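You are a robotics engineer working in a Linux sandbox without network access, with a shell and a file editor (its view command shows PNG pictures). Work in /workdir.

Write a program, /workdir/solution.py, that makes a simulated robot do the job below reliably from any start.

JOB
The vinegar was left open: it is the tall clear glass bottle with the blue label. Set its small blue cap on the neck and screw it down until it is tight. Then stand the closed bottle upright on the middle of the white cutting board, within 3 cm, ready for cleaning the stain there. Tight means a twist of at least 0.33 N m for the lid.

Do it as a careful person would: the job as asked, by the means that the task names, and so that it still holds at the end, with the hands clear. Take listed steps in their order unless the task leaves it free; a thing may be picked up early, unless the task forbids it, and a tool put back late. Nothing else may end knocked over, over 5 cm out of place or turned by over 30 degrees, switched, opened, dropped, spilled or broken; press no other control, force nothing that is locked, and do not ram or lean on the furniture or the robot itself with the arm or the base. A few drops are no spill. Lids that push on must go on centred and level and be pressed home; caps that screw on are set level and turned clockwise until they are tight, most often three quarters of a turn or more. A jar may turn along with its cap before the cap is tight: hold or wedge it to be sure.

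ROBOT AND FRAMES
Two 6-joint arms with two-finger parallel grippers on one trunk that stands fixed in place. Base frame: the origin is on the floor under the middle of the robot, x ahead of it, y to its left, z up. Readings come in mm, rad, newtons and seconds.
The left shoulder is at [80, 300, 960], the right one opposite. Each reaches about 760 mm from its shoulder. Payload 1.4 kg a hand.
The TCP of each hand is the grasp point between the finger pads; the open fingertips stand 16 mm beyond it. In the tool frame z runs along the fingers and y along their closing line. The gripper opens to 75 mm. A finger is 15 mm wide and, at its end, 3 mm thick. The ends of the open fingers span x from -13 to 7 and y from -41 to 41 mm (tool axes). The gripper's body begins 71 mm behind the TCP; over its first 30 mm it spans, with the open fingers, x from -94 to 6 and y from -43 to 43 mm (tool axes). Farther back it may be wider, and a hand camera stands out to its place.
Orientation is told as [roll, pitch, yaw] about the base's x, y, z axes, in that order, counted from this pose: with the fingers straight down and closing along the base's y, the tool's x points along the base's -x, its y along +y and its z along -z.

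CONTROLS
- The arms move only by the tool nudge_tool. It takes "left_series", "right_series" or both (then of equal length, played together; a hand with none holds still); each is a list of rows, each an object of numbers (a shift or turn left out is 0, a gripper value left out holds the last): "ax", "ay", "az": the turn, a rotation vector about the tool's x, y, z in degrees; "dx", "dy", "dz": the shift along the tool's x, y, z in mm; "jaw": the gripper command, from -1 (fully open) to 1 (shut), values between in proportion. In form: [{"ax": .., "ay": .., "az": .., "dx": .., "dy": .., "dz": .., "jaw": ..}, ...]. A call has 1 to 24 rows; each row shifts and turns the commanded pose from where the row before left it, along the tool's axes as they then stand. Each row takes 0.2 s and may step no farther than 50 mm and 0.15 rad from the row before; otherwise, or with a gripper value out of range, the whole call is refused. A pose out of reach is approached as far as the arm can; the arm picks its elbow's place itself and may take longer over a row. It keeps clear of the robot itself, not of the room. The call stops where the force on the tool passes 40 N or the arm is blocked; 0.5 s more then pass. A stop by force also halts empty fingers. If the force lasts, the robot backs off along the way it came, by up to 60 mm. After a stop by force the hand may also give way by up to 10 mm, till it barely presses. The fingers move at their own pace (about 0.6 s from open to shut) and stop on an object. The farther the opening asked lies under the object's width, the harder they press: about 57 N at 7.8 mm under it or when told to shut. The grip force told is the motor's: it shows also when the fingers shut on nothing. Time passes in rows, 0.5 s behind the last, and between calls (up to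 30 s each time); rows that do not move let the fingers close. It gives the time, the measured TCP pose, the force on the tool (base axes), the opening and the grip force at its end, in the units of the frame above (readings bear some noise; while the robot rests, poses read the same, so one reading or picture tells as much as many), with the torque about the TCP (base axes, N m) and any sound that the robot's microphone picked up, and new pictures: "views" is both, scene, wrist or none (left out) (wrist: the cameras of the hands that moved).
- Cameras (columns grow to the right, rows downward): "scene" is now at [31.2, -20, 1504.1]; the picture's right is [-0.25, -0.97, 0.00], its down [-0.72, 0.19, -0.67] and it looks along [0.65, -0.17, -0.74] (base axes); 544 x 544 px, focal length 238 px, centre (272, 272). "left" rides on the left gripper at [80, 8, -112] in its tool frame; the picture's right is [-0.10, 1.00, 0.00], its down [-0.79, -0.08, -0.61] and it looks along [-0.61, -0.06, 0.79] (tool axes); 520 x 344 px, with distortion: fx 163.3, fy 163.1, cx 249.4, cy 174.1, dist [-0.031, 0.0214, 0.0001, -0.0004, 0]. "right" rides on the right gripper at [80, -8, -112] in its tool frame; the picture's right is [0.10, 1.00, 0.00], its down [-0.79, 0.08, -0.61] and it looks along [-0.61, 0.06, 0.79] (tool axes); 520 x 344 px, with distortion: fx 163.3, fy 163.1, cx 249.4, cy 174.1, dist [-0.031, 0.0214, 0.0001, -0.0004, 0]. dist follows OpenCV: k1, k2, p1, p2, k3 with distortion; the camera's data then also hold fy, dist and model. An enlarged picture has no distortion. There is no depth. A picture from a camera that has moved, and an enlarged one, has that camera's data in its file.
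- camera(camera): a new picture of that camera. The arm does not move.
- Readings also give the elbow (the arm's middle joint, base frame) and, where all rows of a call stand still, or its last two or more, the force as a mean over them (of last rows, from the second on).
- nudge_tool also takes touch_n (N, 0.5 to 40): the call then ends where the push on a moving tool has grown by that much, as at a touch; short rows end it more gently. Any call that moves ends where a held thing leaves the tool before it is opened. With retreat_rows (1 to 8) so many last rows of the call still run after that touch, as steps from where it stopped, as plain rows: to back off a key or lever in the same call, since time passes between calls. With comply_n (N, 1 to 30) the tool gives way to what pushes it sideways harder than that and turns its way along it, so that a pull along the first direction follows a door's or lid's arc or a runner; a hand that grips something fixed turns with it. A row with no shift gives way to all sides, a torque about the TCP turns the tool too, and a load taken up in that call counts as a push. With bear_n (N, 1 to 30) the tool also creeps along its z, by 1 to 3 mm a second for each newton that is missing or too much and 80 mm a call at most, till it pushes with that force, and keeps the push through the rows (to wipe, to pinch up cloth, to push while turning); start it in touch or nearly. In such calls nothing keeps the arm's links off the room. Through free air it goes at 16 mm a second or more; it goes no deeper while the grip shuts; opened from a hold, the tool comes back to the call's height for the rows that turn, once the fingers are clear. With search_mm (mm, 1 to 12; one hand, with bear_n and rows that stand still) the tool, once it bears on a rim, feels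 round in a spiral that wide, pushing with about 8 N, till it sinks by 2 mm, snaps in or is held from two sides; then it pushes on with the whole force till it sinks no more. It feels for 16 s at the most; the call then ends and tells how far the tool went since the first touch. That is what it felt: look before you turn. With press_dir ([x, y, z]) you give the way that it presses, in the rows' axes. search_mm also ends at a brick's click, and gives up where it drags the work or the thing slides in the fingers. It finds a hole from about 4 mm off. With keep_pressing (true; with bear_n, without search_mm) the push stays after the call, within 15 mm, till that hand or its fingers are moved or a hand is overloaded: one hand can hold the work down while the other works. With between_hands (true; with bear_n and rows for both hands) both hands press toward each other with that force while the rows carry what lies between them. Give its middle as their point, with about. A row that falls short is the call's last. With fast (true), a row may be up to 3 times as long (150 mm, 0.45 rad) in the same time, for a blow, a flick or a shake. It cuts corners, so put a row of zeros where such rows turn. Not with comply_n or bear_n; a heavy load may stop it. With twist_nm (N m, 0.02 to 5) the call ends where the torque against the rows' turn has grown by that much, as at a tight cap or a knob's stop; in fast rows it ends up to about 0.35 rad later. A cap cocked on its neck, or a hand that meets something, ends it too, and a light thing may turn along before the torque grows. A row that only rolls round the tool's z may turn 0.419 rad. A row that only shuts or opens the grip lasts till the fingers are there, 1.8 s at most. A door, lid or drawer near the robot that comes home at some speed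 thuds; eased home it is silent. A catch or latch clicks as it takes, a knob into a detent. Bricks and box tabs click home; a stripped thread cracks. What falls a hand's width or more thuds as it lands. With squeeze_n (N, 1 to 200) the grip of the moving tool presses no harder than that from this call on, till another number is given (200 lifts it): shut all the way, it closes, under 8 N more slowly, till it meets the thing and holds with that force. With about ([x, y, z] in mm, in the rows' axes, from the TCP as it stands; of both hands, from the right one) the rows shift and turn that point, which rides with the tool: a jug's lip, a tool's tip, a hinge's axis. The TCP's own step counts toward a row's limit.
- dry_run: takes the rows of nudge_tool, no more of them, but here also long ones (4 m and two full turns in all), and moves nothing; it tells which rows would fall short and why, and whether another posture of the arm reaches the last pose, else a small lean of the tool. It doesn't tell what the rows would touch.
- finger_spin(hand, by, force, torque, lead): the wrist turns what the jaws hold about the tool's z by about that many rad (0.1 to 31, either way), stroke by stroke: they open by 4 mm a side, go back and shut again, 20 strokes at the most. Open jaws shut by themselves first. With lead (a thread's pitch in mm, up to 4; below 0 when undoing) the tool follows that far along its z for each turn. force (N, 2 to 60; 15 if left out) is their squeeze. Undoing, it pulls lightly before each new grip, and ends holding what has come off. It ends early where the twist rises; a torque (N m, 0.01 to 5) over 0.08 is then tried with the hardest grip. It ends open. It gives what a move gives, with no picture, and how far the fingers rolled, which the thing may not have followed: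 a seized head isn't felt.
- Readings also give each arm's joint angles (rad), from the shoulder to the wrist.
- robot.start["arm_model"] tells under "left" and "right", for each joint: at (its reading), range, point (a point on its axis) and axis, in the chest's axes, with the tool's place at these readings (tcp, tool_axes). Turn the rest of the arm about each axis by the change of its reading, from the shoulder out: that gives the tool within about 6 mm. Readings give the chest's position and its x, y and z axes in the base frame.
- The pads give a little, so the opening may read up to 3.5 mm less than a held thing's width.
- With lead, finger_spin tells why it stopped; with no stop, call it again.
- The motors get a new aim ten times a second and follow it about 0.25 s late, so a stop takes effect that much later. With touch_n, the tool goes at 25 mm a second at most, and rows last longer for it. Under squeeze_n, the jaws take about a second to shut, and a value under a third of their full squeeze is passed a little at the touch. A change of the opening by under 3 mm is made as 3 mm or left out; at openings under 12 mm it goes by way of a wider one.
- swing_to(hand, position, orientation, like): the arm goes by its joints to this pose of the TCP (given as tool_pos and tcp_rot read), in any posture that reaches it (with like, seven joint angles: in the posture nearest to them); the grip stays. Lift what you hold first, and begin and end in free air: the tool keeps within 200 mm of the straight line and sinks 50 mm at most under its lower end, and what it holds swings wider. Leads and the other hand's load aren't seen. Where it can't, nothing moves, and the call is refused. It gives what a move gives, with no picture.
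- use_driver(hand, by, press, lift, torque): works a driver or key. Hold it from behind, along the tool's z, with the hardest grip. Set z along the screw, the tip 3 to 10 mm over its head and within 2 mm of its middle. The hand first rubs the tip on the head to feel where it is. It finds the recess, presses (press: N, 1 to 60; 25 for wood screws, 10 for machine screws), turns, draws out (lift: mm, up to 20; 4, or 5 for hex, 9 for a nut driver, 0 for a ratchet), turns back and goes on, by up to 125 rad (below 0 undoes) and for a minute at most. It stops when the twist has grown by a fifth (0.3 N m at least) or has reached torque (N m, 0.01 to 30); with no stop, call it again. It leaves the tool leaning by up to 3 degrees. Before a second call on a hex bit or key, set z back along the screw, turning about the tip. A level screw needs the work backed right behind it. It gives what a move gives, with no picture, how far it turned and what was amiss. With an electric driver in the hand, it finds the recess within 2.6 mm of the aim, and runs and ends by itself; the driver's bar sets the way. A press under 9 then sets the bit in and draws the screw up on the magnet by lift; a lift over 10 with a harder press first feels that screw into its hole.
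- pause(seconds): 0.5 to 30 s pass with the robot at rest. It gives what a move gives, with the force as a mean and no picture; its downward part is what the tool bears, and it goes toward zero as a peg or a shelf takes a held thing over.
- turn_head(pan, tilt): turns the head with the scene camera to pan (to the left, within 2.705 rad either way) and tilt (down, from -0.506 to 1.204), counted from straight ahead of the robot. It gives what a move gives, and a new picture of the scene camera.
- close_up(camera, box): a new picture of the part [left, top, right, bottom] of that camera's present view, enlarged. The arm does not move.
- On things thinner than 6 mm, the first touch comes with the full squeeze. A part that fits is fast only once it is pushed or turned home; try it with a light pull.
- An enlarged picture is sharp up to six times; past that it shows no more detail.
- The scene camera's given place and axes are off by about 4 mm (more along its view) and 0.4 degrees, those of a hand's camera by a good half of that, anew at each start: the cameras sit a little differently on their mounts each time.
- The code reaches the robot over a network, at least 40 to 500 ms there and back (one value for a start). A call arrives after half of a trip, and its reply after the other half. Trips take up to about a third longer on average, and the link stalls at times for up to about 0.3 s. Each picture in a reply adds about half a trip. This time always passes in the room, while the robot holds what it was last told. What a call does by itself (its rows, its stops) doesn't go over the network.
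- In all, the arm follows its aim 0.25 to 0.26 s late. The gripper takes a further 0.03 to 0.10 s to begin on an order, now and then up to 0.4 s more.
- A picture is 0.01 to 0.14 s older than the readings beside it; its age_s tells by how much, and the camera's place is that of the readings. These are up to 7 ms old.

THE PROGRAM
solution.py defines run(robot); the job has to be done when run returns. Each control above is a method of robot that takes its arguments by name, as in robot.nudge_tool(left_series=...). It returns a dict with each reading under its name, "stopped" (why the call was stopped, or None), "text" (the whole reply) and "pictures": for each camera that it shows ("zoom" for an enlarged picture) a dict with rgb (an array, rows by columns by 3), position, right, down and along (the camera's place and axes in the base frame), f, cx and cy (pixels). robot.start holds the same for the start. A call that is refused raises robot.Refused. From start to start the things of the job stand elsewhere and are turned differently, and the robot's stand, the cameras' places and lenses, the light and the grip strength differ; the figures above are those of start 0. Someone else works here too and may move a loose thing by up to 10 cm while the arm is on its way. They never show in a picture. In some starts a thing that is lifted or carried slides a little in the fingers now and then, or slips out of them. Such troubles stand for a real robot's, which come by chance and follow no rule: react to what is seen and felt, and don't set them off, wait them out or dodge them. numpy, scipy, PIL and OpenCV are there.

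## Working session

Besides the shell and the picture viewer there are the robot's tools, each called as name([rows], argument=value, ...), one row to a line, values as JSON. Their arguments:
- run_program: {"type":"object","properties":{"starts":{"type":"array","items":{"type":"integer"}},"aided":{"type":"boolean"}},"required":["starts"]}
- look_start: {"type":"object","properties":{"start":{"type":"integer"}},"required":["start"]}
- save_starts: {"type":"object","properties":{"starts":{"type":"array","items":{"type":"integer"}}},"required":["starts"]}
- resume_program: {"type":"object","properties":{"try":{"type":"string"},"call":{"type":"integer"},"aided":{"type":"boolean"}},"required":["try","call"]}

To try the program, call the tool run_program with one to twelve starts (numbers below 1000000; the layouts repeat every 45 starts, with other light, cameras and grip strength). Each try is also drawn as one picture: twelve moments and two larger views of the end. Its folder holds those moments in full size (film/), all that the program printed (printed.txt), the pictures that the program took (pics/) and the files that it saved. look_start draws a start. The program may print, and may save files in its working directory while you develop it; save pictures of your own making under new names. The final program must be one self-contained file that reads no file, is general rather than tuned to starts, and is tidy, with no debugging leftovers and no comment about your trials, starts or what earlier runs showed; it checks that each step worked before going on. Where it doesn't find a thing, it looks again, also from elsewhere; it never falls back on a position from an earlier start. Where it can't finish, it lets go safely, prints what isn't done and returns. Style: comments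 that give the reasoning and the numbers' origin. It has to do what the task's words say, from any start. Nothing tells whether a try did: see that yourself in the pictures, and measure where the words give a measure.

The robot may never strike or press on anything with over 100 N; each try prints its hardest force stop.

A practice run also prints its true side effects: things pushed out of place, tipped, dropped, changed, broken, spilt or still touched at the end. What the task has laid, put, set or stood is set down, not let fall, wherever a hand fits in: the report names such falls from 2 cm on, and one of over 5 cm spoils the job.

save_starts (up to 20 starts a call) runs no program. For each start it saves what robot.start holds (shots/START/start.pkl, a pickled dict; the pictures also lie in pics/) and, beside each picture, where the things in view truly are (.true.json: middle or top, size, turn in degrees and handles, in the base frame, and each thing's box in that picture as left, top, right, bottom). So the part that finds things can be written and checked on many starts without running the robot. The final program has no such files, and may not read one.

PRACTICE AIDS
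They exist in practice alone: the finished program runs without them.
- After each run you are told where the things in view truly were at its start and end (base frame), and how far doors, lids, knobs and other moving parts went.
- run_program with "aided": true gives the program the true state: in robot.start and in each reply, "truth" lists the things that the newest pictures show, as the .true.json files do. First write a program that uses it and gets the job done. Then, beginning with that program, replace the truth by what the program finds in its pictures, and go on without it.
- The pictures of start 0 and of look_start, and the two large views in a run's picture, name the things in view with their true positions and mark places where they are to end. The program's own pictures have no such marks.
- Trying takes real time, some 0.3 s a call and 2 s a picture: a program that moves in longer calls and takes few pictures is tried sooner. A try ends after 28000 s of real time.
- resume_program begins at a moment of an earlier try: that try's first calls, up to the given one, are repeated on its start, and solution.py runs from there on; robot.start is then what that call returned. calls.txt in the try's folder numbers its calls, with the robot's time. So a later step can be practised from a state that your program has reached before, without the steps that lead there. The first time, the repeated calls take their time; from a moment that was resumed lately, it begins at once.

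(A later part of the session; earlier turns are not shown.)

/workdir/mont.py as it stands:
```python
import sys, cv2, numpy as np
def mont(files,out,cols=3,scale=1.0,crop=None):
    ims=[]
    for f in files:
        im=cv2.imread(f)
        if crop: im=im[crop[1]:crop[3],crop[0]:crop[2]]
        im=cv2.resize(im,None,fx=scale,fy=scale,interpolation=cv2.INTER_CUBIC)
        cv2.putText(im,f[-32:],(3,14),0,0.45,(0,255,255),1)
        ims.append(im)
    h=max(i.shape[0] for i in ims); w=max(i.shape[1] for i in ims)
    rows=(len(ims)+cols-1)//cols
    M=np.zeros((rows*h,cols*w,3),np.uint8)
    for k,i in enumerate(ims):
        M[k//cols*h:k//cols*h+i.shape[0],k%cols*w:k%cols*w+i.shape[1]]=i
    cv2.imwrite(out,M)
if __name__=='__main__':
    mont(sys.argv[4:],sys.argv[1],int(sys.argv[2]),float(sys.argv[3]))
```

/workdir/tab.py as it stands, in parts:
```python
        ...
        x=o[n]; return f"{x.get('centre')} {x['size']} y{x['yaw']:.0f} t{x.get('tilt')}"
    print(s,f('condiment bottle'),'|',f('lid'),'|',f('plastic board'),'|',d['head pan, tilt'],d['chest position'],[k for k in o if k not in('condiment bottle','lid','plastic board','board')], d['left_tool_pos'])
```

View /tmp/m.png

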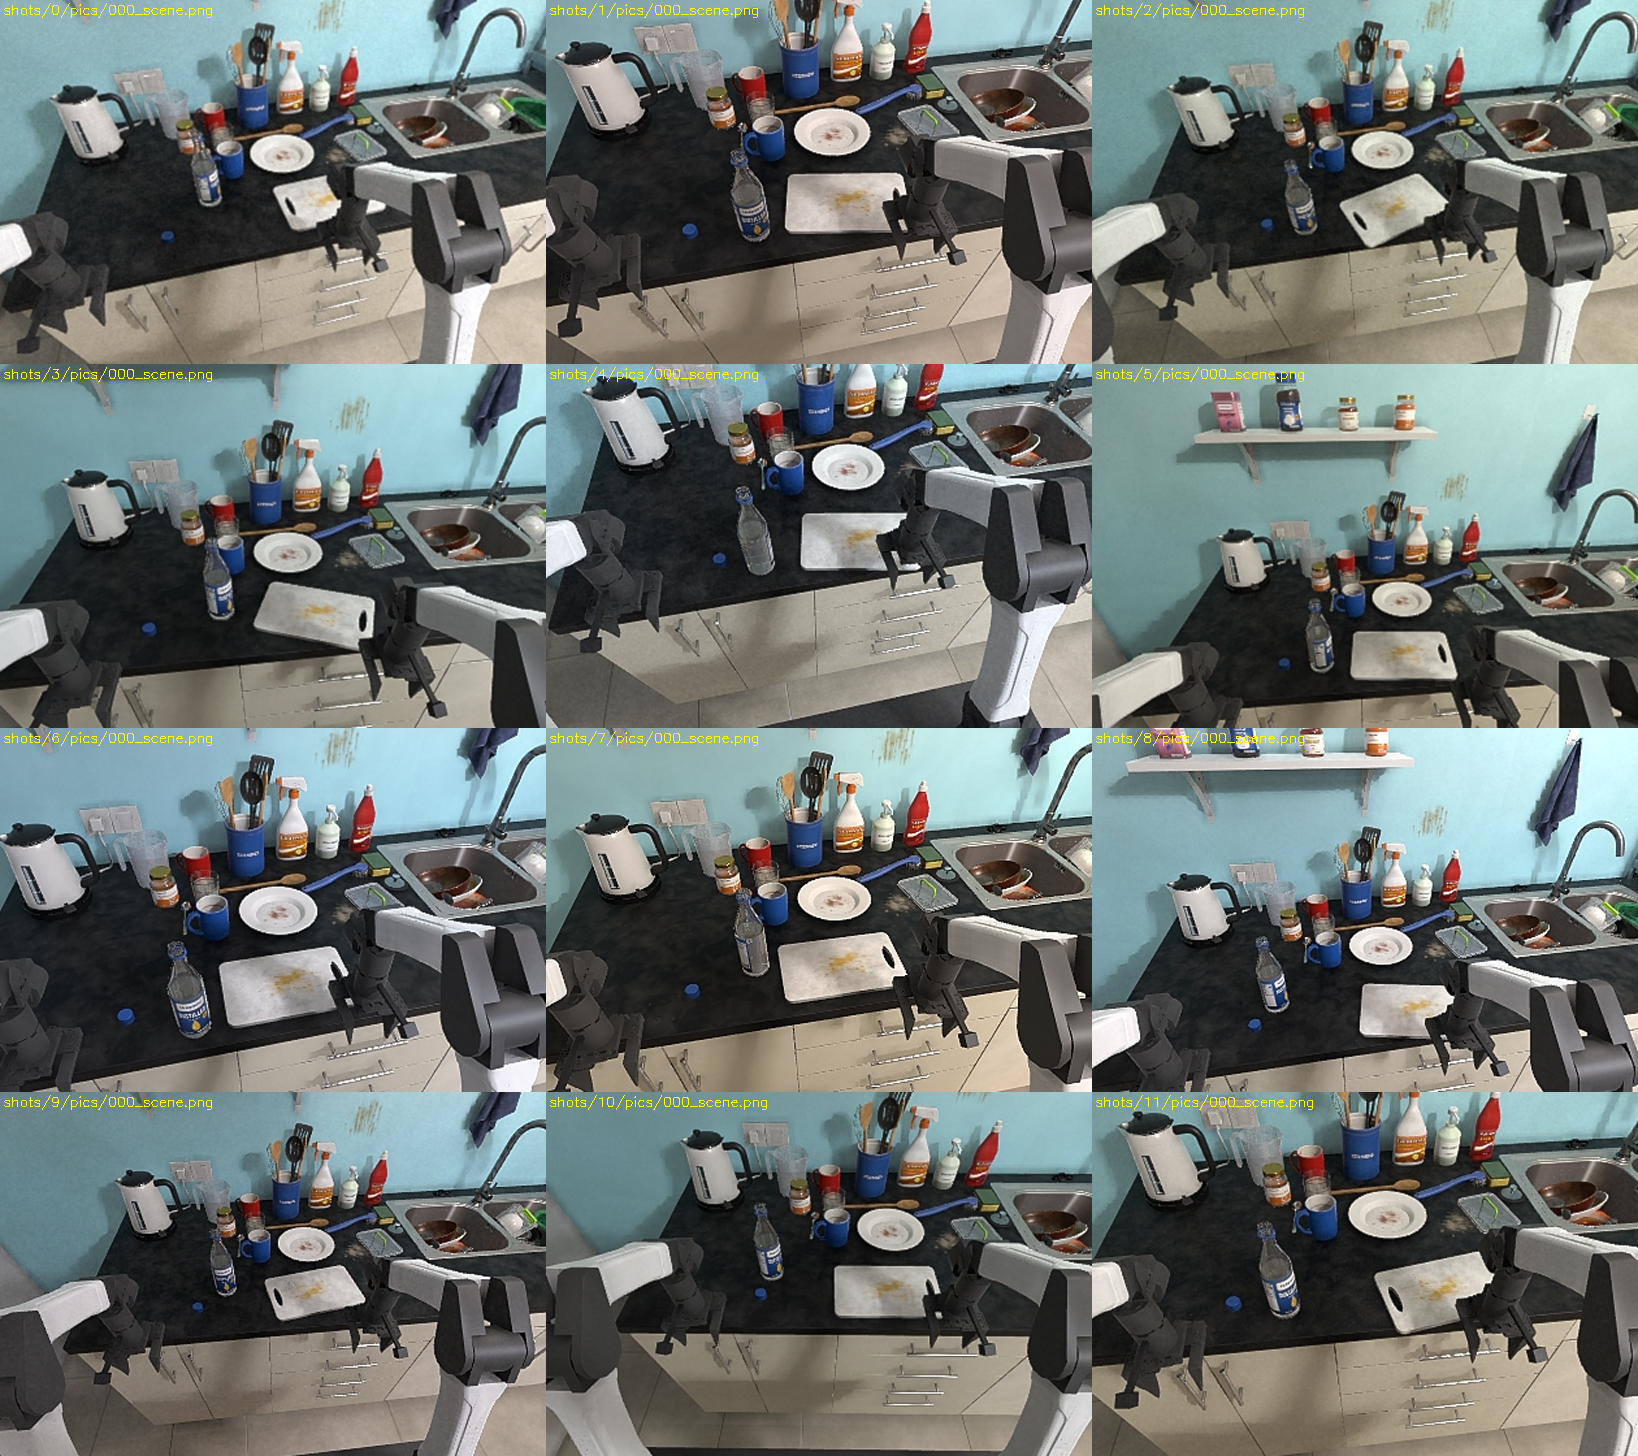

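```bash
cd /workdir; cat > kin.py <<'E'
import numpy as np, pickle
from scipy.spatial.transform import Rotation as Rot
R0=np.diag([-1.,1,-1])
def rv(v): return Rot.from_rotvec(v).as_matrix()
class Kin:
    def __init__(s,m,chest=(0,0,960)):
        s.idx=[i for i,a in enumerate(m['axis']) if np.linalg.norm(a)>0.5]
        s.at=np.array(m['at'])[s.idx]; s.rng=np.array(m['range'])[s.idx]
        s.pt=np.array(m['point'])[s.idx]+chest
        s.ax=np.array(m['axis'])[s.idx]; s.ax/=np.linalg.norm(s.ax,axis=1)[:,None]
        s.tcp=np.array(m['tcp'])+chest
        s.R=Rot.from_matrix(np.array(m['tool_axes']).T).as_matrix()
    def fk(s,q,jac=False):
        R=np.eye(3); t=np.zeros(3); P=[];A=[]
        for i in range(6):
            P.append(R@s.pt[i]+t); A.append(R@s.ax[i])
            Ri=rv(s.ax[i]*(q[i]-s.at[i]))
            t=t+R@(s.pt[i]-Ri@s.pt[i]); R=R@Ri
        p=R@s.tcp+t; Rt=R@s.R
        if not jac: return p,Rt
        P=np.array(P);A=np.array(A)
        J=np.vstack([np.cross(A,p-P).T,A.T])
        return p,Rt,J,P
    def ik(s,p,R,q0=None,it=60):
        q=s.at.copy() if q0 is None else np.array(q0,float)
        W=np.array([1,1,1,200,200,200.])
        for k in range(it):
            pp,RR,J,_=s.fk(q,True)
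            e=np.r_[p-pp,Rot.from_matrix(R@RR.T).as_rotvec()]*W
            if np.linalg.norm(e)<0.05: break
            Jw=J*W[:,None]
            dq=np.linalg.solve(Jw.T@Jw+25*np.eye(6),Jw.T@e)
            dq*=min(1,0.3/np.abs(dq).max())
            q=np.clip(q+dq,s.rng[:,0],s.rng[:,1])
        return q,np.linalg.norm(e)
def pose(heading,lean,roll=0):
    "heading about z (deg), lean from straight down toward heading"
    return rv([0,0,np.radians(heading)])@rv([0,-np.radians(lean),0])@R0@rv([0,0,np.radians(roll)])
def load(s=0):
    d=pickle.load(open(f'shots/{s}/start.pkl','rb'))
    return {h:Kin(d['arm_model'][h]) for h in('left','right')}
E
cat > reach.py <<'E'
from kin import *
K=load()
np.set_printoptions(precision=2,suppress=True)
def span(k,p,lean):
    ok=[]
    for h in range(-130,131,10):
        q,e=k.ik(np.array(p,float),pose(h,lean),it=40)
        if e<1 and q[2]>0.3: ok.append(h)
    return (ok[0],ok[-1],len(ok)) if ok else None
print('left at neck')
for p in [(480,100),(520,40),(560,100),(600,100),(650,60),(700,60),(750,0)]:
    print(p,[(l,span(K['left'],(*p,1092),l)) for l in (15,30,45,60,75,90)])
print('left at cap')
for p in [(570,130),(620,180),(670,130),(670,230),(750,130)]:
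    print(p,[(l,span(K['left'],(*p,868),l)) for l in (0,15,30,45,60)])
print('right at bottle z 950')
for p in [(480,100),(520,40),(560,100),(600,100),(660,157),(700,130),(750,0),(750,60),(660,-350),(554,-121)]:
    print(p,[(l,span(K['right'],(*p,950),l)) for l in (45,60,75,90)])
E
python3 reach.py
```

```text
left at neck
(480, 100) [(15, None), (30, (-40, -20, 3)), (45, (-80, 20, 11)), (60, (-90, 30, 13)), (75, (-90, 40, 14)), (90, (-90, 40, 14))]
(520, 40) [(15, None), (30, None), (45, (-60, 0, 7)), (60, (-80, 20, 11)), (75, (-90, 30, 13)), (90, (-90, 40, 14))]
(560, 100) [(15, None), (30, None), (45, (-40, 0, 5)), (60, (-70, 30, 11)), (75, (-80, 40, 13)), (90, (-90, 40, 14))]
(600, 100) [(15, None), (30, None), (45, None), (60, (-60, 20, 9)), (75, (-70, 30, 11)), (90, (-90, 50, 15))]
(650, 60) [(15, None), (30, None), (45, None), (60, None), (75, (-60, 20, 9)), (90, (-80, 40, 13))]
(700, 60) [(15, None), (30, None), (45, None), (60, None), (75, (-40, 0, 5)), (90, (-60, 20, 9))]
(750, 0) [(15, None), (30, None), (45, None), (60, None), (75, None), (90, None)]
left at cap
(570, 130) [(0, None), (15, None), (30, (-80, 50, 14)), (45, (-90, 50, 15)), (60, (-90, 50, 15))]
(620, 180) [(0, None), (15, None), (30, (-50, 30, 9)), (45, (-70, 50, 13)), (60, (-80, 50, 14))]
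(670, 130) [(0, None), (15, None), (30, None), (45, (-50, 20, 8)), (60, (-70, 30, 11))]
(670, 230) [(0, None), (15, None), (30, None), (45, (-50, 40, 10)), (60, (-60, 50, 12))]
(750, 130) [(0, None), (15, None), (30, None), (45, None), (60, (-30, 0, 4))]
right at bottle z 950
(480, 100) [(45, (0, 90, 10)), (60, (-10, 100, 12)), (75, (-20, 110, 14)), (90, (-20, 110, 14))]
(520, 40) [(45, (-10, 90, 11)), (60, (-20, 100, 13)), (75, (-30, 100, 14)), (90, (-30, 100, 14))]
(560, 100) [(45, None), (60, (0, 80, 9)), (75, (-20, 90, 12)), (90, (-30, 110, 15))]
(600, 100) [(45, None), (60, (10, 60, 6)), (75, (-10, 80, 10)), (90, (-20, 90, 12))]
(660, 157) [(45, None), (60, None), (75, None), (90, (20, 60, 5))]
(700, 130) [(45, None), (60, None), (75, None), (90, (30, 40, 2))]
(750, 0) [(45, None), (60, None), (75, None), (90, (0, 50, 6))]
(750, 60) [(45, None), (60, None), (75, None), (90, None)]
(660, -350) [(45, (-40, 30, 8)), (60, (-60, 50, 12)), (75, (-70, 60, 14)), (90, (-70, 60, 14))]
(554, -121) [(45, (-50, 90, 15)), (60, (-50, 90, 15)), (75, (-50, 90, 15)), (90, (-40, 80, 13))]
```

```bash
cd /workdir; cat > cam.py <<'E'
import numpy as np, cv2, json, pickle
def camR(c): return np.array([c['right'],c['down'],c['along']],float)
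def proj(c,P):
    P=np.atleast_2d(P).astype(float)
    X=(P-np.array(c['position']))@camR(c).T
    x,y=X[:,0]/X[:,2],X[:,1]/X[:,2]
    if 'dist' in c and c['dist'] is not None:
        k1,k2,p1,p2,k3=c['dist']; r2=x*x+y*y; g=1+k1*r2+k2*r2*r2+k3*r2**3
        x,y=x*g+2*p1*x*y+p2*(r2+2*x*x), y*g+p1*(r2+2*y*y)+2*p2*x*y
    return np.c_[x*c['f']+c['cx'],y*c.get('fy',c['f'])+c['cy']]
def rays(c,uv):
    uv=np.atleast_2d(uv).astype(float)
    K=np.array([[c['f'],0,c['cx']],[0,c.get('fy',c['f']),c['cy']],[0,0,1.]])
    n=cv2.undistortPoints(uv.reshape(-1,1,2),K,np.array(c.get('dist',[0,0,0,0,0]),float)).reshape(-1,2)
    d=np.c_[n,np.ones(len(n))]@camR(c)
    return d/np.linalg.norm(d,axis=1)[:,None]
def onplane(c,uv,z):
    d=rays(c,uv); o=np.array(c['position'])
    return o+d*((z-o[2])/d[:,2])[:,None]
def loadpic(path):
    c=json.load(open(path.replace('.png','.json'))); c['rgb']=cv2.imread(path)[:,:,::-1].copy(); return c
def topview(c,x0,x1,y0,y1,z,res=1.0):
    xs=np.arange(x1,x0,-res); ys=np.arange(y1,y0,-res)
    X,Y=np.meshgrid(xs,ys,indexing='ij')
    uv=proj(c,np.c_[X.ravel(),Y.ravel(),np.full(X.size,z)]).reshape(*X.shape,2).astype(np.float32)
    return cv2.remap(c['rgb'],uv[...,0]-0.5,uv[...,1]-0.5,cv2.INTER_CUBIC)
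E
python3 - <<'E'
from cam import *
ims=[]
for s in [0,1,3,5,6,8,24,27,31]:
    c=loadpic(f'shots/{s}/pics/000_scene.png')
    t=topview(c,400,1100,-550,500,850,2.0)[:,:,::-1].copy()
    for x in range(400,1100,100):
        cv2.line(t,(0,(1100-x)//2),(20,(1100-x)//2),(0,255,0)); cv2.putText(t,str(x),(22,(1100-x)//2),0,0.4,(0,255,0))
    cv2.putText(t,str(s),(300,15),0,0.6,(0,255,255))
    ims.append(t)
cv2.imwrite('/tmp/m.png',np.vstack([np.hstack(ims[i:i+3]) for i in (0,3,6)]))
for s in range(20):
  for h in ('left','right'):
    c=loadpic(f'shots/{s}/pics/000_{h}.png'); t=json.load(open(f'shots/{s}/pics/000_{h}.true.json'))
    for o in t['things']:
        if o['name']=='lid':
            b=o['box']; print(s,h,b,((b[0]+b[2])/2,(b[1]+b[3])/2),proj(c,o['centre']).round(1), c['f'],c['cx'],c['cy'])
E
```

```text
Traceback (most recent call last):
  File "<stdin>", line 16, in <module>
KeyError: 'box'
```

View /tmp/m.png

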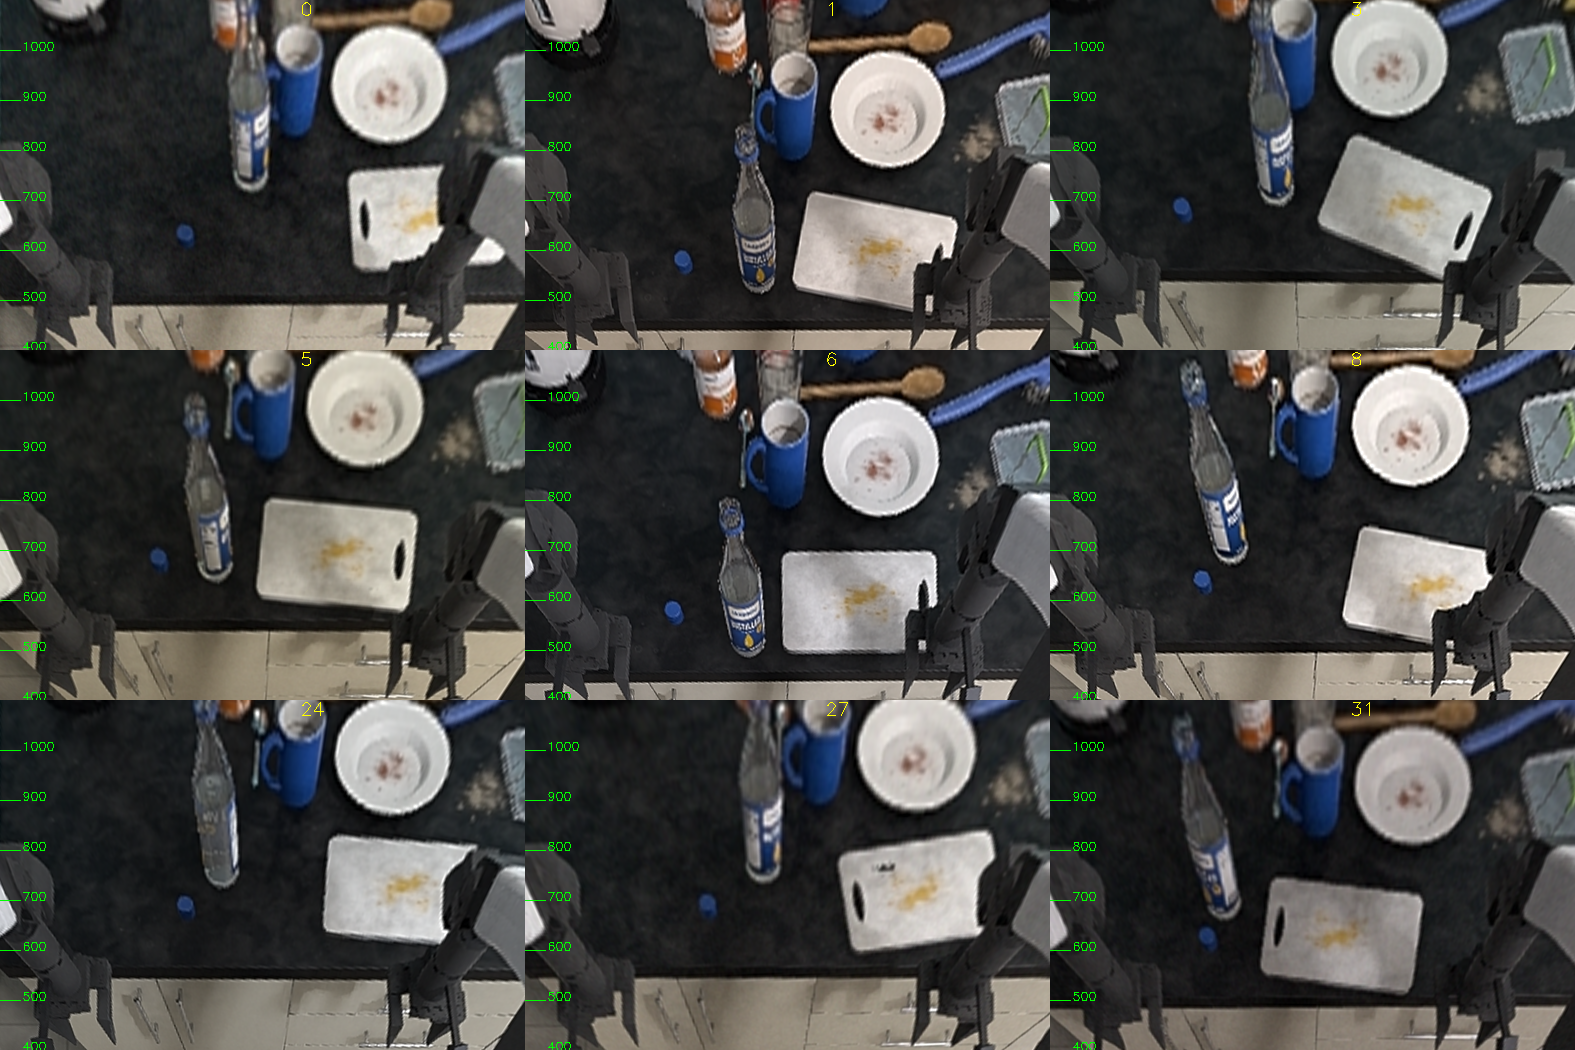

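```bash
cd /workdir; cat > devlib.py <<'E'
import numpy as np, cv2, pickle, json, time
from scipy.spatial.transform import Rotation as Rot
np.set_printoptions(precision=2,suppress=True,linewidth=160)
R0=np.diag([-1.,1,-1])
def rv(v): return Rot.from_rotvec(v).as_matrix()
def logr(R): return Rot.from_matrix(R).as_rotvec()
def pose(heading,lean,roll=0):
    return rv([0,0,np.radians(heading)])@rv([0,-np.radians(lean),0])@R0@rv([0,0,np.radians(roll)])
def rd(r,h): return np.array(r[h+'_tool_pos'],float), Rot.from_euler('xyz',r[h+'_tcp_rot']).as_matrix()@R0
def proj(c,P):
    P=np.atleast_2d(P).astype(float)
    X=(P-np.array(c['position']))@np.array([c['right'],c['down'],c['along']],float).T
    x,y=X[:,0]/X[:,2],X[:,1]/X[:,2]
    if c.get('dist') is not None:
        k1,k2,p1,p2,k3=c['dist']; r2=x*x+y*y; g=1+k1*r2+k2*r2*r2+k3*r2**3
        x,y=x*g+2*p1*x*y+p2*(r2+2*x*x), y*g+p1*(r2+2*y*y)+2*p2*x*y
    return np.c_[x*c['f']+c['cx'],y*c.get('fy',c['f'])+c['cy']]
class D:
    def __init__(s,robot):
        s.r=robot; s.last=robot.start; s.log=[('start',robot.start)]
        s.cmd={h:rd(robot.start,h) for h in('left','right')}
    def rec(s,tag,r):
        s.log.append((tag,r))
        if 'left_tool_pos' in r: s.last=r
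        return r
    def save(s): pickle.dump(s.log,open('log.pkl','wb'))
    def rows(s,h,p,R,step=40,astep=0.12,n=None):
        p0,Ra=s.cmd[h]; w=logr(Ra.T@R); p=np.array(p,float)
        n=n or max(1,int(np.ceil(max(np.linalg.norm(p-p0)/step,np.linalg.norm(w)/astep))))
        out=[]
        for i in range(n):
            d=(Ra@rv(w*i/n)).T@(p-p0)/n; a=np.degrees(w/n)
            out.append(dict(dx=d[0],dy=d[1],dz=d[2],ax=a[0],ay=a[1],az=a[2]))
        return [{k:float(v) for k,v in o.items()} for o in out]
    def move(s,h,p,R,tag='',step=40,astep=0.12,n=None,still=0,jaw=None,**kw):
        rows=s.rows(h,p,R,step,astep,n)+[{'dx':0.} for _ in range(still)]
        if jaw is not None: rows[0]['jaw']=jaw
        while rows:
            k=dict(kw)
            if len(rows)>24: k.pop('views',None)
            r=s.r.nudge_tool(**{h+'_series':rows[:24]},**k); rows=rows[24:]
            if r['stopped']: break
        s.cmd[h]=(np.array(p,float),R)
        s.rec(tag,r); s.show(h,tag); return r
    def show(s,h,tag=''):
        r=s.last; p,R=rd(r,h); pc,Rc=s.cmd[h]
        print(f"{r['time_s']:.1f} {tag} {h} p{p} e{p-pc} a{np.degrees(logr(R@Rc.T))} F{r[h+'_ft_force']} T{r[h+'_torque']} o{r[h+'_opening']} g{r[h+'_gripper_force']}",r['stopped'] or '')
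    def zoom(s,cam,box,tag=''):
        return s.rec(tag,s.r.close_up(camera=cam,box=[int(round(b)) for b in box]))
def truth(r,name):
    t=r['truth']; t=t['things'] if isinstance(t,dict) else t
    for o in t:
        if o['name']==name: return o
E
cat > e1.py <<'E'
def run(robot):
    d=D(robot)
    print(robot.start['truth'])
    B=np.array(truth(robot.start,'condiment bottle')['centre']); C=np.array(truth(robot.start,'lid')['centre'])
    r=d.rec('head',robot.turn_head(pan=0.0,tilt=0.75)); print(r['text']); sc=r['pictures']['scene']
    for P,w in ((B,45),(B+[0,0,100],20),(C,20),(np.array(r['right_tool_pos'])+[0,0,50],45)):
        u=proj(sc,P)[0]; r=d.zoom('scene',[u[0]-w,u[1]-w,u[0]+w,u[1]+w]); print(r['text'], {k:(v if k!='rgb' else v.shape) for k,v in r['pictures']['zoom'].items()})
    h='left'
    r=d.move(h,[400,300,980],pose(0,0),'up'); print(r['text'])
    for i in range(3): d.move(h,*d.cmd[h],'still')
    d.move(h,[450,250,980],pose(-15,45),'lean',views='both')
    d.move(h,*d.cmd[h],'still')
    for ax in range(3):
        for sg in (1,-1,-1,1):
            for i in range(4):
                p=d.cmd[h][0].copy(); p[ax]+=2*sg
                d.move(h,p,d.cmd[h][1],f'step{ax} {sg}')
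    d.move(h,C+[-30,10,60],pose(-15,45),'overcap',views='both')
    d.rec('z',robot.close_up(camera='left',box=[150,60,350,260]))
    d.move(h,C+[-80,20,120],pose(-15,60),'60',views='both')
    d.move(h,B+[-90,40,130],pose(-25,60),'neck60',views='both')
    d.rec('z',robot.close_up(camera='left',box=[150,60,350,260]))
    d.move(h,B+[-90,40,130],pose(-25,80),'neck80',views='both')
    d.move(h,[400,300,1000],pose(0,45),'back')
    h='right'
    d.move(h,[400,-300,980],pose(0,0),'up')
    d.move(h,[450,-150,980],pose(30,75),'lean',views='both')
    d.move(h,B+[-80,-60,0],pose(36,75),'pre',views='both')
    r=d.rec('z',robot.close_up(camera='right',box=[120,0,380,344])); print({k:(v if k!='rgb' else v.shape) for k,v in r['pictures']['zoom'].items()})
    u=proj(sc,d.last['right_tool_pos'])[0]; d.zoom('scene',[u[0]-45,u[1]-45,u[0]+45,u[1]+45])
    d.save()
E
cat devlib.py e1.py > solution.py
```

```text
(no output)
```

run_program(starts=[2], aided=true)

```text
start 2: the program ran to its end; ended at 68 s after 71 calls; force stops 0; side effects: none; picture: runs/004_start2/film.png
truly, at the start (base frame, mm): condiment bottle middle [600.0, 72.0, 966.0], turned -57.0 degrees; board top [626.0, -203.0, 861.0], turned 108.0 degrees; plastic board middle [626.0, -203.0, 855.0], turned 108.0 degrees; lid middle [620.0, 180.0, 859.0], turned -90.0 degrees
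truly, at the end (base frame, mm): condiment bottle middle [600.0, 72.0, 966.0], turned -57.0 degrees; board top [626.0, -203.0, 861.0], turned 108.0 degrees; lid middle [620.0, 180.0, 859.0], turned -90.0 degrees; plastic board middle [626.0, -203.0, 855.0], turned 108.0 degrees; mug middle [860.0, -20.0, 897.0], turned 110.0 degrees
truly, parts that move: kettle switch turns from 0 (shut) to 14 (open) degrees: 0 at the start, 0 to 0 on the way, 0 at the end
1 0.  2.6] a[-0.02 -0.09  0.16] F[-0.5, -1.0, 2.6] T[0.0, 0.09, 0.07] o75.0 g0.1 
45.0 step2 -1 left p[450.2 250.  983.6] e[0.2 0.  3.6] a[-0.05 -0.2   0.1 ] F[1.2, -0.4, 1.7] T[0.02, 0.09, 0.05] o75.0 g0.0 
45.9 step2 -1 left p[450.5 249.9 982.3] e[ 0.5 -0.1  4.3] a[-0.07 -0.25  0.1 ] F[0.0, -0.1, 2.3] T[0.02, 0.07, 0.05] o75.0 g0.1 
46.8 step2 -1 left p[449.4 250.2 979.2] e[-0.6  0.2  3.2] a[-0.02 -0.09  0.1 ] F[1.9, -1.0, 1.3] T[0.0, 0.07, 0.07] o75.0 g0.0 
47.6 step2 -1 left p[449.6 250.1 977.6] e[-0.4  0.1  3.6] a[-0.05 -0.2   0.1 ] F[-0.4, -0.8, 1.8] T[-0.01, 0.08, 0.01] o75.0 g0.1 
48.5 step2 -1 left p[449.4 250.  976.6] e[-0.6  0.   4.6] a[-0.08 -0.31  0.1 ] F[-0.3, -0.2, 1.8] T[0.03, 0.05, 0.07] o75.0 g0.0 
49.4 step2 1 left p[449.4 250.  976.6] e[-0.6  0.   2.6] a[-0.08 -0.31  0.1 ] F[-1.0, -0.1, 1.2] T[0.01, 0.08, 0.03] o75.0 g0.1 
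50.3 step2 1 left p[449.4 250.1 976.7] e[-0.6  0.1  0.7] a[-0.08 -0.31  0.1 ] F[-0.5, 0.2, 0.5] T[-0.02, -0.07, 0.07] o75.0 g0.1 
51.1 step2 1 left p[448.7 250.3 976.2] e[-1.3  0.3 -1.8] a[-0.07  0.04  0.08] F[-2.8, -2.1, -4.0] T[-0.03, -0.09, 0.07] o75.0 g0.1 
52.0 step2 1 left p[448.6 250.2 977.8] e[-1.4  0.2 -2.2] a[-0.06  0.1   0.14] F[-1.7, 0.2, -1.9] T[-0.02, -0.04, 0.06] o75.0 g0.1 
53.7 overcap left p[587.  192.4 921. ] e[-3.   2.4  2. ] a[-0.18 -0.05 -0.35] F[-8.5, 2.8, -1.2] T[0.01, 0.02, -0.08] o75.0 g0.0 
55.4 60 left p[542.1 201.1 976.6] e[ 2.1  1.1 -2.4] a[0.35 0.09 0.02] F[5.8, -1.6, 0.4] T[0.0, 0.09, 0.05] o75.0 g0.1 
57.1 neck60 left p[ 510.1  113.9 1092. ] e[ 0.1  1.9 -4. ] a[ 0.07  0.42 -0.18] F[-3.2, 1.3, -4.9] T[0.02, -0.12, -0.03] o75.0 g0.1 
58.8 neck80 left p[ 512.2  112.6 1093.6] e[ 2.2  0.6 -2.4] a[0.33 0.62 0.24] F[2.4, -1.6, 2.3] T[0.05, 0.14, 0.07] o75.0 g0.1 
61.1 back left p[ 402.9  299.6 1000.8] e[ 2.9 -0.4  0.8] a[-0.   -0.49 -0.11] F[5.2, -1.8, 2.2] T[-0.02, -0.01, 0.08] o75.0 g0.0 
62.4 up right p[ 398.5 -300.3  975.7] e[-1.5 -0.3 -4.3] a[0.17 0.69 0.11] F[-4.6, 0.1, -3.6] T[0.02, -0.07, 0.0] o75.0 g0.1 
65.5 lean right p[ 452.2 -152.   985.5] e[ 2.2 -2.   5.5] a[ 0.14 -0.25 -0.72] F[0.1, -0.2, 3.4] T[0.01, 0.16, -0.1] o75.0 g0.0 
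67.5 pre right p[517.5  10.2 970.3] e[-2.5 -1.8  4.3] a[ 0.36 -0.94  0.13] F[-5.6, -4.6, -0.1] T[0.06, -0.1, 0.09] o75.0 g0.0 
{'position': array([419.7, -70.3, 919.2]), 'right': array([-0.61,  0.79, -0.1 ]), 'down': array([-0.37, -0.17,  0.91]), 'along': array([0.7 , 0.59, 0.4 ]), 'f': 163.1, 'cx': 259.2, 'cy': 175.3, 'age_s': 0.127, 'rgb': (347, 520, 3)}
```

```bash
cd /workdir/runs/004_start2; ls . pics; cut -c1-420 printed.txt | grep -v '^\(left\|right\)_' | head -80; head -5 calls.txt | cut -c1-300
```

```text
.:
calls.txt
film
film.png
log.pkl
pics
printed.txt
solution.py

pics:
000_left.json
000_left.png
000_right.json
000_right.png
000_scene.json
000_scene.png
001_scene.json
001_scene.png
002_zoom.json
002_zoom.png
003_zoom.json
003_zoom.png
004_zoom.json
004_zoom.png
005_zoom.json
005_zoom.png
011_left.json
011_left.png
011_scene.json
011_scene.png
069_left.json
069_left.png
069_scene.json
069_scene.png
070_zoom.json
070_zoom.png
071_left.json
071_left.png
071_scene.json
071_scene.png
072_left.json
072_left.png
072_scene.json
072_scene.png
073_zoom.json
073_zoom.png
074_left.json
074_left.png
074_scene.json
074_scene.png
077_right.json
077_right.png
077_scene.json
077_scene.png
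078_right.json
078_right.png
078_scene.json
078_scene.png
079_zoom.json
079_zoom.png
080_zoom.json
080_zoom.png
[{'name': 'condiment bottle', 'centre': [600.0, 72.0, 966.0], 'size': [66.0, 66.0, 233.0], 'yaw': -57.0, 'tilt': 0, 'foot_top_z': [850.0, 1083.0]}, {'name': 'board', 'top': [626.0, -203.0, 861.0], 'size': [276.0, 171.0], 'yaw': 108.0}, {'name': 'plastic board', 'centre': [626.0, -203.0, 855.0], 'size': [300.0, 190.0, 11.0], 'yaw': 108.0, 'tilt': 0, 'foot_top_z': [850.0, 861.0]}, {'name': 'lid', 'centre': [620.0, 180.
time_s: 1.2
chest position: [0.1, -0.3, 960.0]
chest axes: [[1.0, 0.0, 0.0], [0.0, 1.0, 0.0], [0.0, 0.0, 1.0]]
head pan, tilt: [0.0, 0.752]
6.05 times; it has an f, cx and cy of its own {'position': array([  37.7,   -0.1, 1511. ]), 'right': array([-0., -1.,  0.]), 'down': array([-0.68,  0.  , -0.73]), 'along': array([ 0.73, -0.  , -0.68]), 'f': 1361.5, 'cx': 398.9, 'cy': 247.8, 'age_s': 0.129, 'rgb': (544, 544, 3)}
13.60 times; it has an f, cx and cy of its own {'position': array([  37.7,   -0.1, 1511. ]), 'right': array([-0., -1.,  0.]), 'down': array([-0.68,  0.  , -0.73]), 'along': array([ 0.73, -0.  , -0.68]), 'f': 3063.3, 'cx': 584.8, 'cy': 530.4, 'age_s': 0.108, 'rgb': (544, 544, 3)}
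13.60 times; it has an f, cx and cy of its own {'position': array([  37.7,   -0.1, 1511. ]), 'right': array([-0., -1.,  0.]), 'down': array([-0.68,  0.  , -0.73]), 'along': array([ 0.73, -0.  , -0.68]), 'f': 3063.3, 'cx': 911.2, 'cy': 0.0, 'age_s': 0.124, 'rgb': (544, 544, 3)}
6.05 times; it has an f, cx and cy of its own {'position': array([  37.7,   -0.1, 1511. ]), 'right': array([-0., -1.,  0.]), 'down': array([-0.68,  0.  , -0.73]), 'along': array([ 0.73, -0.  , -0.68]), 'f': 1361.5, 'cx': -350.6, 'cy': -90.7, 'age_s': 0.126, 'rgb': (544, 544, 3)}
3.7 up left p[398.2 298.7 973.5] e[-1.8 -1.3 -6.5] a[-0.11  0.69 -0.29] F[4.7, 0.1, -0.1] T[-0.04, -0.04, 0.03] o75.0 g0.0 
time_s: 3.7
left joints allow a turn about the tool's z of: [2.094, -2.094]
chest position: [0.1, -0.3, 960.0]
chest axes: [[1.0, 0.0, 0.0], [0.0, 1.0, 0.0], [0.0, 0.0, 1.0]]
head pan, tilt: [0.0, 0.752]
4.5 still left p[398.2 298.6 973.8] e[-1.8 -1.4 -6.2] a[-0.11  0.8  -0.29] F[0.5, -0.5, -1.9] T[-0.02, -0.09, -0.04] o75.0 g0.1 
5.4 still left p[398.2 298.7 973.8] e[-1.8 -1.3 -6.2] a[-0.11  0.8  -0.29] F[0.6, -1.2, -2.7] T[0.0, 0.0, 0.01] o75.0 g0.1 
6.3 still left p[398.2 298.7 973.9] e[-1.8 -1.3 -6.1] a[-0.11  0.69 -0.23] F[0.5, 0.5, -0.9] T[-0.02, -0.01, 0.01] o75.0 g0.0 
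8.4 lean left p[450.6 251.7 978.5] e[ 0.6  1.7 -1.5] a[0.06 0.54 0.54] F[6.0, -0.2, 1.5] T[0.02, 0.11, 0.12] o75.0 g0.1 
9.4 still left p[450.4 251.2 978.3] e[ 0.4  1.2 -1.7] a[0.02 0.55 0.5 ] F[4.7, -0.5, 1.0] T[0.0, 0.05, 0.09] o75.0 g0.1 
10.3 step0 1 left p[450.6 251.  978.4] e[-1.4  1.  -1.6] a[-0.03  0.51  0.23] F[-1.2, 0.9, -1.2] T[0.0, 0.06, 0.06] o75.0 g0.1 
11.2 step0 1 left p[450.6 251.  978.4] e[-3.4  1.  -1.6] a[-0.03  0.51  0.23] F[-2.7, -0.2, 0.0] T[0.01, 0.06, 0.08] o75.0 g0.0 
12.1 step0 1 left p[452.3 250.6 978.3] e[-3.7  0.6 -1.7] a[0.03 0.43 0.25] F[-5.2, 0.9, -0.5] T[0.0, 0.08, 0.02] o75.0 g0.0 
13.0 step0 1 left p[454.5 251.3 977.5] e[-3.5  1.3 -2.5] a[0.04 0.49 0.31] F[-4.4, 0.4, -1.9] T[0.04, 0.04, 0.04] o75.0 g0.0 
13.9 step0 -1 left p[454.5 251.4 977.6] e[-1.5  1.4 -2.4] a[0.04 0.49 0.31] F[-0.6, 0.3, 0.2] T[0.03, 0.03, 0.07] o75.0 g0.1 
14.8 step0 -1 left p[454.1 250.6 977.7] e[ 0.1  0.6 -2.3] a[0.04 0.49 0.25] F[2.6, 0.3, 1.1] T[0.02, 0.0, 0.04] o75.0 g0.1 
15.6 step0 -1 left p[453.2 250.9 977.5] e[ 1.2  0.9 -2.5] a[0.04 0.49 0.31] F[3.1, -0.7, 0.1] T[0.04, 0.03, 0.0] o75.0 g0.1 
16.5 step0 -1 left p[450.9 251.2 977.3] e[ 0.9  1.2 -2.7] a[0.04 0.49 0.25] F[3.9, 1.3, 0.8] T[-0.02, 0.04, 0.04] o75.0 g0.0 
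17.4 step0 -1 left p[449.7 251.1 979.5] e[ 1.7  1.1 -0.5] a[-0.03  0.21  0.19] F[3.6, -0.6, 1.0] T[0.03, 0.06, 0.04] o75.0 g0.1 
18.3 step0 -1 left p[447.4 251.1 979.1] e[ 1.4  1.1 -0.9] a[-0.03  0.21  0.19] F[2.8, 0.3, 1.2] T[0.03, 0.01, 0.07] o75.0 g0.1 
19.2 step0 -1 left p[446.  251.2 978.9] e[ 2.   1.2 -1.1] a[0.   0.32 0.14] F[4.2, -0.3, 1.5] T[-0.03, 0.05, 0.03] o75.0 g0.0 
20.1 step0 -1 left p[444.1 251.3 980.1] e[2.1 1.3 0.1] a[0.02 0.08 0.22] F[3.2, -0.1, 2.1] T[0.05, -0.01, 0.06] o75.0 g0.0 
21.0 step0 1 left p[444.1 251.4 979.9] e[ 0.1  1.4 -0.1] a[0.02 0.08 0.22] F[1.1, 0.5, 0.9] T[-0.02, 0.07, 0.02] o75.0 g0.1 
21.9 step0 1 left p[444.2 251.6 979.9] e[-1.8  1.6 -0.1] a[0.02 0.08 0.22] F[-1.2, -0.2, -0.3] T[0.01, 0.01, 0.05] o75.0 g0.0 
22.8 step0 1 left p[444.5 251.6 978.5] e[-3.5  1.6 -1.5] a[0.   0.32 0.25] F[-3.8, -0.2, -1.6] T[0.01, 0.01, 0.07] o75.0 g0.0 
23.7 step0 1 left p[446.5 251.7 978.1] e[-3.5  1.7 -1.9] a[0.03 0.43 0.25] F[-4.0, 0.4, -2.1] T[0.03, 0.03, 0.05] o75.0 g0.1 
24.6 step1 1 left p[446.6 252.2 978. ] e[-3.4  0.2 -2. ] a[0.03 0.43 0.25] F[-1.8, -0.5, -1.4] T[0.02, -0.02, 0.07] o75.0 g0.0 
25.5 step1 1 left p[446.9 253.4 978.2] e[-3.1 -0.6 -1.8] a[0.   0.32 0.08] F[-4.1, -1.1, -2.1] T[-0.01, 0.02, 0.09] o75.0 g0.0 
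26.4 step1 1 left p[447.  255.3 978.4] e[-3.  -0.7 -1.6] a[0.   0.32 0.08] F[-3.8, -1.0, -1.7] T[0.06, 0.01, 0.07] o75.0 g0.2 
27.2 step1 1 left p[447.5 257.5 978.5] e[-2.5 -0.5 -1.5] a[-0.03  0.21  0.08] F[-3.9, -0.6, -1.5] T[-0.01, -0.01, 0.04] o75.0 g0.0 
28.1 step1 -1 left p[447.5 256.1 978.3] e[-2.5  0.1 -1.7] a[0.   0.32 0.02] F[-3.8, 0.2, -0.7] T[0.04, 0.01, 0.01] o75.0 g0.0 
29.0 step1 -1 left p[447.3 255.6 978.4] e[-2.7  1.6 -1.6] a[ 0.    0.32 -0.09] F[-1.8, 0.3, -1.4] T[0.0, 0.04, 0.01] o75.0 g0.2 
29.9 step1 -1 left p[447.4 254.2 978.5] e[-2.6  2.2 -1.5] a[-0.11  0.23 -0.17] F[-2.5, 1.8, -1.2] T[0.0, 0.04, -0.04] o75.0 g0.1 
30.8 step1 -1 left p[447.  251.1 978.6] e[-3.   1.1 -1.4] a[-0.15  0.24 -0.33] F[-1.5, 0.3, -1.2] T[-0.04, 0.06, -0.04] o75.0 g0.2 
31.7 step1 -1 left p[447.1 249.8 978.6] e[-2.9  1.8 -1.4] a[-0.12  0.35 -0.39] F[-2.6, 1.6, -0.8] T[0.02, 0.04, -0.06] o75.0 g0.1 
32.6 step1 -1 left p[447.  247.6 978.7] e[-3.   1.6 -1.3] a[-0.12  0.35 -0.39] F[-2.7, 1.5, -0.3] T[-0.02, 0.06, -0.08] o75.0 g0.0 
33.5 step1 -1 left p[446.7 245.9 977.8] e[-3.3  1.9 -2.2] a[-0.07  0.52 -0.33] F[-3.5, 1.2, -1.2] T[-0.02, 0.03, -0.07] o75.0 g0.0 
34.4 step1 -1 left p[447.5 243.8 979. ] e[-2.5  1.8 -1. ] a[-0.15  0.24 -0.27] F[0.6, 1.4, 0.5] T[-0.03, 0.05, -0.1] o75.0 g0.0 
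35.3 step1 1 left p[447.7 244.3 979.2] e[-2.3  0.3 -0.8] a[-0.12  0.35 -0.21] F[-2.4, -0.4, -0.1] T[0.06, 0.02, -0.05] o75.0 g0.0 
36.1 step1 1 left p[447.9 245.5 979.2] e[-2.1 -0.5 -0.8] a[-0.15  0.24 -0.1 ] F[-3.2, -0.5, -0.1] T[0.02, 0.04, 0.0] o75.0 g0.2 
37.0 step1 1 left p[448.  247.8 979.3] e[-2.  -0.2 -0.7] a[-0.07  0.22  0.1 ] F[-1.4, -1.0, -0.6] T[-0.01, 0.01, 0.04] o75.0 g0.1 
37.9 step1 1 left p[448.3 249.5 979.2] e[-1.7 -0.5 -0.8] a[-0.03  0.21  0.14] F[-2.1, -1.3, -0.2] T[-0.02, 0.03, 0.03] o75.0 g0.1 
38.8 step2 1 left p[448.4 249.8 979.8] e[-1.6 -0.2 -2.2] a[-0.03  0.21  0.14] F[-2.3, 0.0, -1.4] T[0.02, -0.05, 0.08] o75.0 g0.0 
39.7 step2 1 left p[448.5 250.1 980.7] e[-1.5  0.1 -3.3] a[-0.03  0.21  0.14] F[-1.9, -0.8, -1.2] T[-0.01, -0.03, 0.06] o75.0 g0.0 
40.6 step2 1 left p[448.7 250.1 982.4] e[-1.3  0.1 -3.6] a[-0.03  0.21  0.14] F[-4.6, -0.7, -3.6] T[-0.01, -0.11, 0.06] o75.0 g0.0 
41.5 step2 1 left p[448.7 250.1 984. ] e[-1.3  0.1 -4. ] a[0.   0.32 0.14] F[-2.4, -0.4, -2.5] T[-0.01, -0.08, 0.07] o75.0 g0.1 
42.4 step2 -1 left p[448.7 250.1 983.9] e[-1.3  0.1 -2.1] a[0.   0.32 0.14] F[-0.1, 0.1, 0.3] T[0.01, 0.02, 0.03] o75.0 g0.1 
43.2 step2 -1 left p[449.2 250.1 984.1] e[-0.8  0.1  0.1] a[-0.03  0.21  0.14] F[2.1, -0.8, 1.5] T[0.01, 0.04, 0.01] o75.0 g0.1 
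44.1 step2 -1 left p[450.1 250.  984.6] e[0.1 0.  2.6] a[-0.02 -0.09  0.16] F[-0.5, -1.0, 2.6] T[0.0, 0.09, 0.07] o75.0 g0.1 
45.0 step2 -1 left p[450.2 250.  983.6] e[0.2 0.  3.6] a[-0.05 -0.2   0.1 ] F[1.2, -0.4, 1.7] T[0.02, 0.09, 0.05] o75.0 g0.0 
45.9 step2 -1 left p[450.5 249.9 982.3] e[ 0.5 -0.1  4.3] a[-0.07 -0.25  0.1 ] F[0.0, -0.1, 2.3] T[0.02, 0.07, 0.05] o75.0 g0.1 
46.8 step2 -1 left p[449.4 250.2 979.2] e[-0.6  0.2  3.2] a[-0.02 -0.09  0.1 ] F[1.9, -1.0, 1.3] T[0.0, 0.07, 0.07] o75.0 g0.0 
47.6 step2 -1 left p[449.6 250.1 977.6] e[-0.4  0.1  3.6] a[-0.05 -0.2   0.1 ] F[-0.4, -0.8, 1.8] T[-0.01, 0.08, 0.01] o75.0 g0.1 
48.5 step2 -1 left p[449.4 250.  976.6] e[-0.6  0.   4.6] a[-0.08 -0.31  0.1 ] F[-0.3, -0.2, 1.8] T[0.03, 0.05, 0.07] o75.0 g0.0 
49.4 step2 1 left p[449.4 250.  976.6] e[-0.6  0.   2.6] a[-0.08 -0.31  0.1 ] F[-1.0, -0.1, 1.2] T[0.01, 0.08, 0.03] o75.0 g0.1 
50.3 step2 1 left p[449.4 250.1 976.7] e[-0.6  0.1  0.7] a[-0.08 -0.31  0.1 ] F[-0.5, 0.2, 0.5] T[-0.02, -0.07, 0.07] o75.0 g0.1 
51.1 step2 1 left p[448.7 250.3 976.2] e[-1.3  0.3 -1.8] a[-0.07  0.04  0.08] F[-2.8, -2.1, -4.0] T[-0.03, -0.09, 0.07] o75.0 g0.1 
52.0 step2 1 left p[448.6 250.2 977.8] e[-1.4  0.2 -2.2] a[-0.06  0.1   0.14] F[-1.7, 0.2, -1.9] T[-0.02, -0.04, 0.06] o75.0 g0.1 
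53.7 overcap left p[587.  192.4 921. ] e[-3.   2.4  2. ] a[-0.18 -0.05 -0.35] F[-8.5, 2.8, -1.2] T[0.01, 0.02, -0.08] o75.0 g0.0 
55.4 60 left p[542.1 201.1 976.6] e[ 2.1  1.1 -2.4] a[0.35 0.09 0.02] F[5.8, -1.6, 0.4] T[0.0, 0.09, 0.05] o75.0 g0.1 
57.1 neck60 left p[ 510.1  113.9 1092. ] e[ 0.1  1.9 -4. ] a[ 0.07  0.42 -0.18] F[-3.2, 1.3, -4.9] T[0.02, -0.12, -0.03] o75.0 g0.1 
58.8 neck80 left p[ 512.2  112.6 1093.6] e[ 2.2  0.6 -2.4] a[0.33 0.62 0.24] F[2.4, -1.6, 2.3] T[0.05, 0.14, 0.07] o75.0 g0.1 
61.1 back left p[ 402.9  299.6 1000.8] e[ 2.9 -0.4  0.8] a[-0.   -0.49 -0.11] F[5.2, -1.8, 2.2] T[-0.02, -0.01, 0.08] o75.0 g0.0 
62.4 up right p[ 398.5 -300.3  975.7] e[-1.5 -0.3 -4.3] a[0.17 0.69 0.11] F[-4.6, 0.1, -3.6] T[0.02, -0.07, 0.0] o75.0 g0.1 
65.5 lean right p[ 452.2 -152.   985.5] e[ 2.2 -2.   5.5] a[ 0.14 -0.25 -0.72] F[0.1, -0.2, 3.4] T[0.01, 0.16, -0.1] o75.0 g0.0 
67.5 pre right p[517.5  10.2 970.3] e[-2.5 -1.8  4.3] a[ 0.36 -0.94  0.13] F[-5.6, -4.6, -0.1] T[0.06, -0.1, 0.09] o75.0 g0.0 
{'position': array([419.7, -70.3, 919.2]), 'right': array([-0.61,  0.79, -0.1 ]), 'down': array([-0.37, -0.17,  0.91]), 'along': array([0.7 , 0.59, 0.4 ]), 'f': 163.1, 'cx': 259.2, 'cy': 175.3, 'age_s': 0.127, 'rgb': (347, 520, 3)}
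1 1.2 s turn_head
2 1.5 s close_up
3 1.8 s close_up
4 2.0 s close_up
5 2.3 s close_up
```

```bash
cd /workdir/runs/004_start2/pics; python3 ../../../mont.py /tmp/m.png 3 1 002_zoom.png 003_zoom.png 004_zoom.png 005_zoom.png 080_zoom.png 072_scene.png;  python3 ../../../mont.py /tmp/m2.png 3 1 011_left.png 069_left.png 070_zoom.png 071_left.png 072_left.png 073_zoom.png 074_left.png 078_right.png 079_zoom.png
```

```text
(no output)
```

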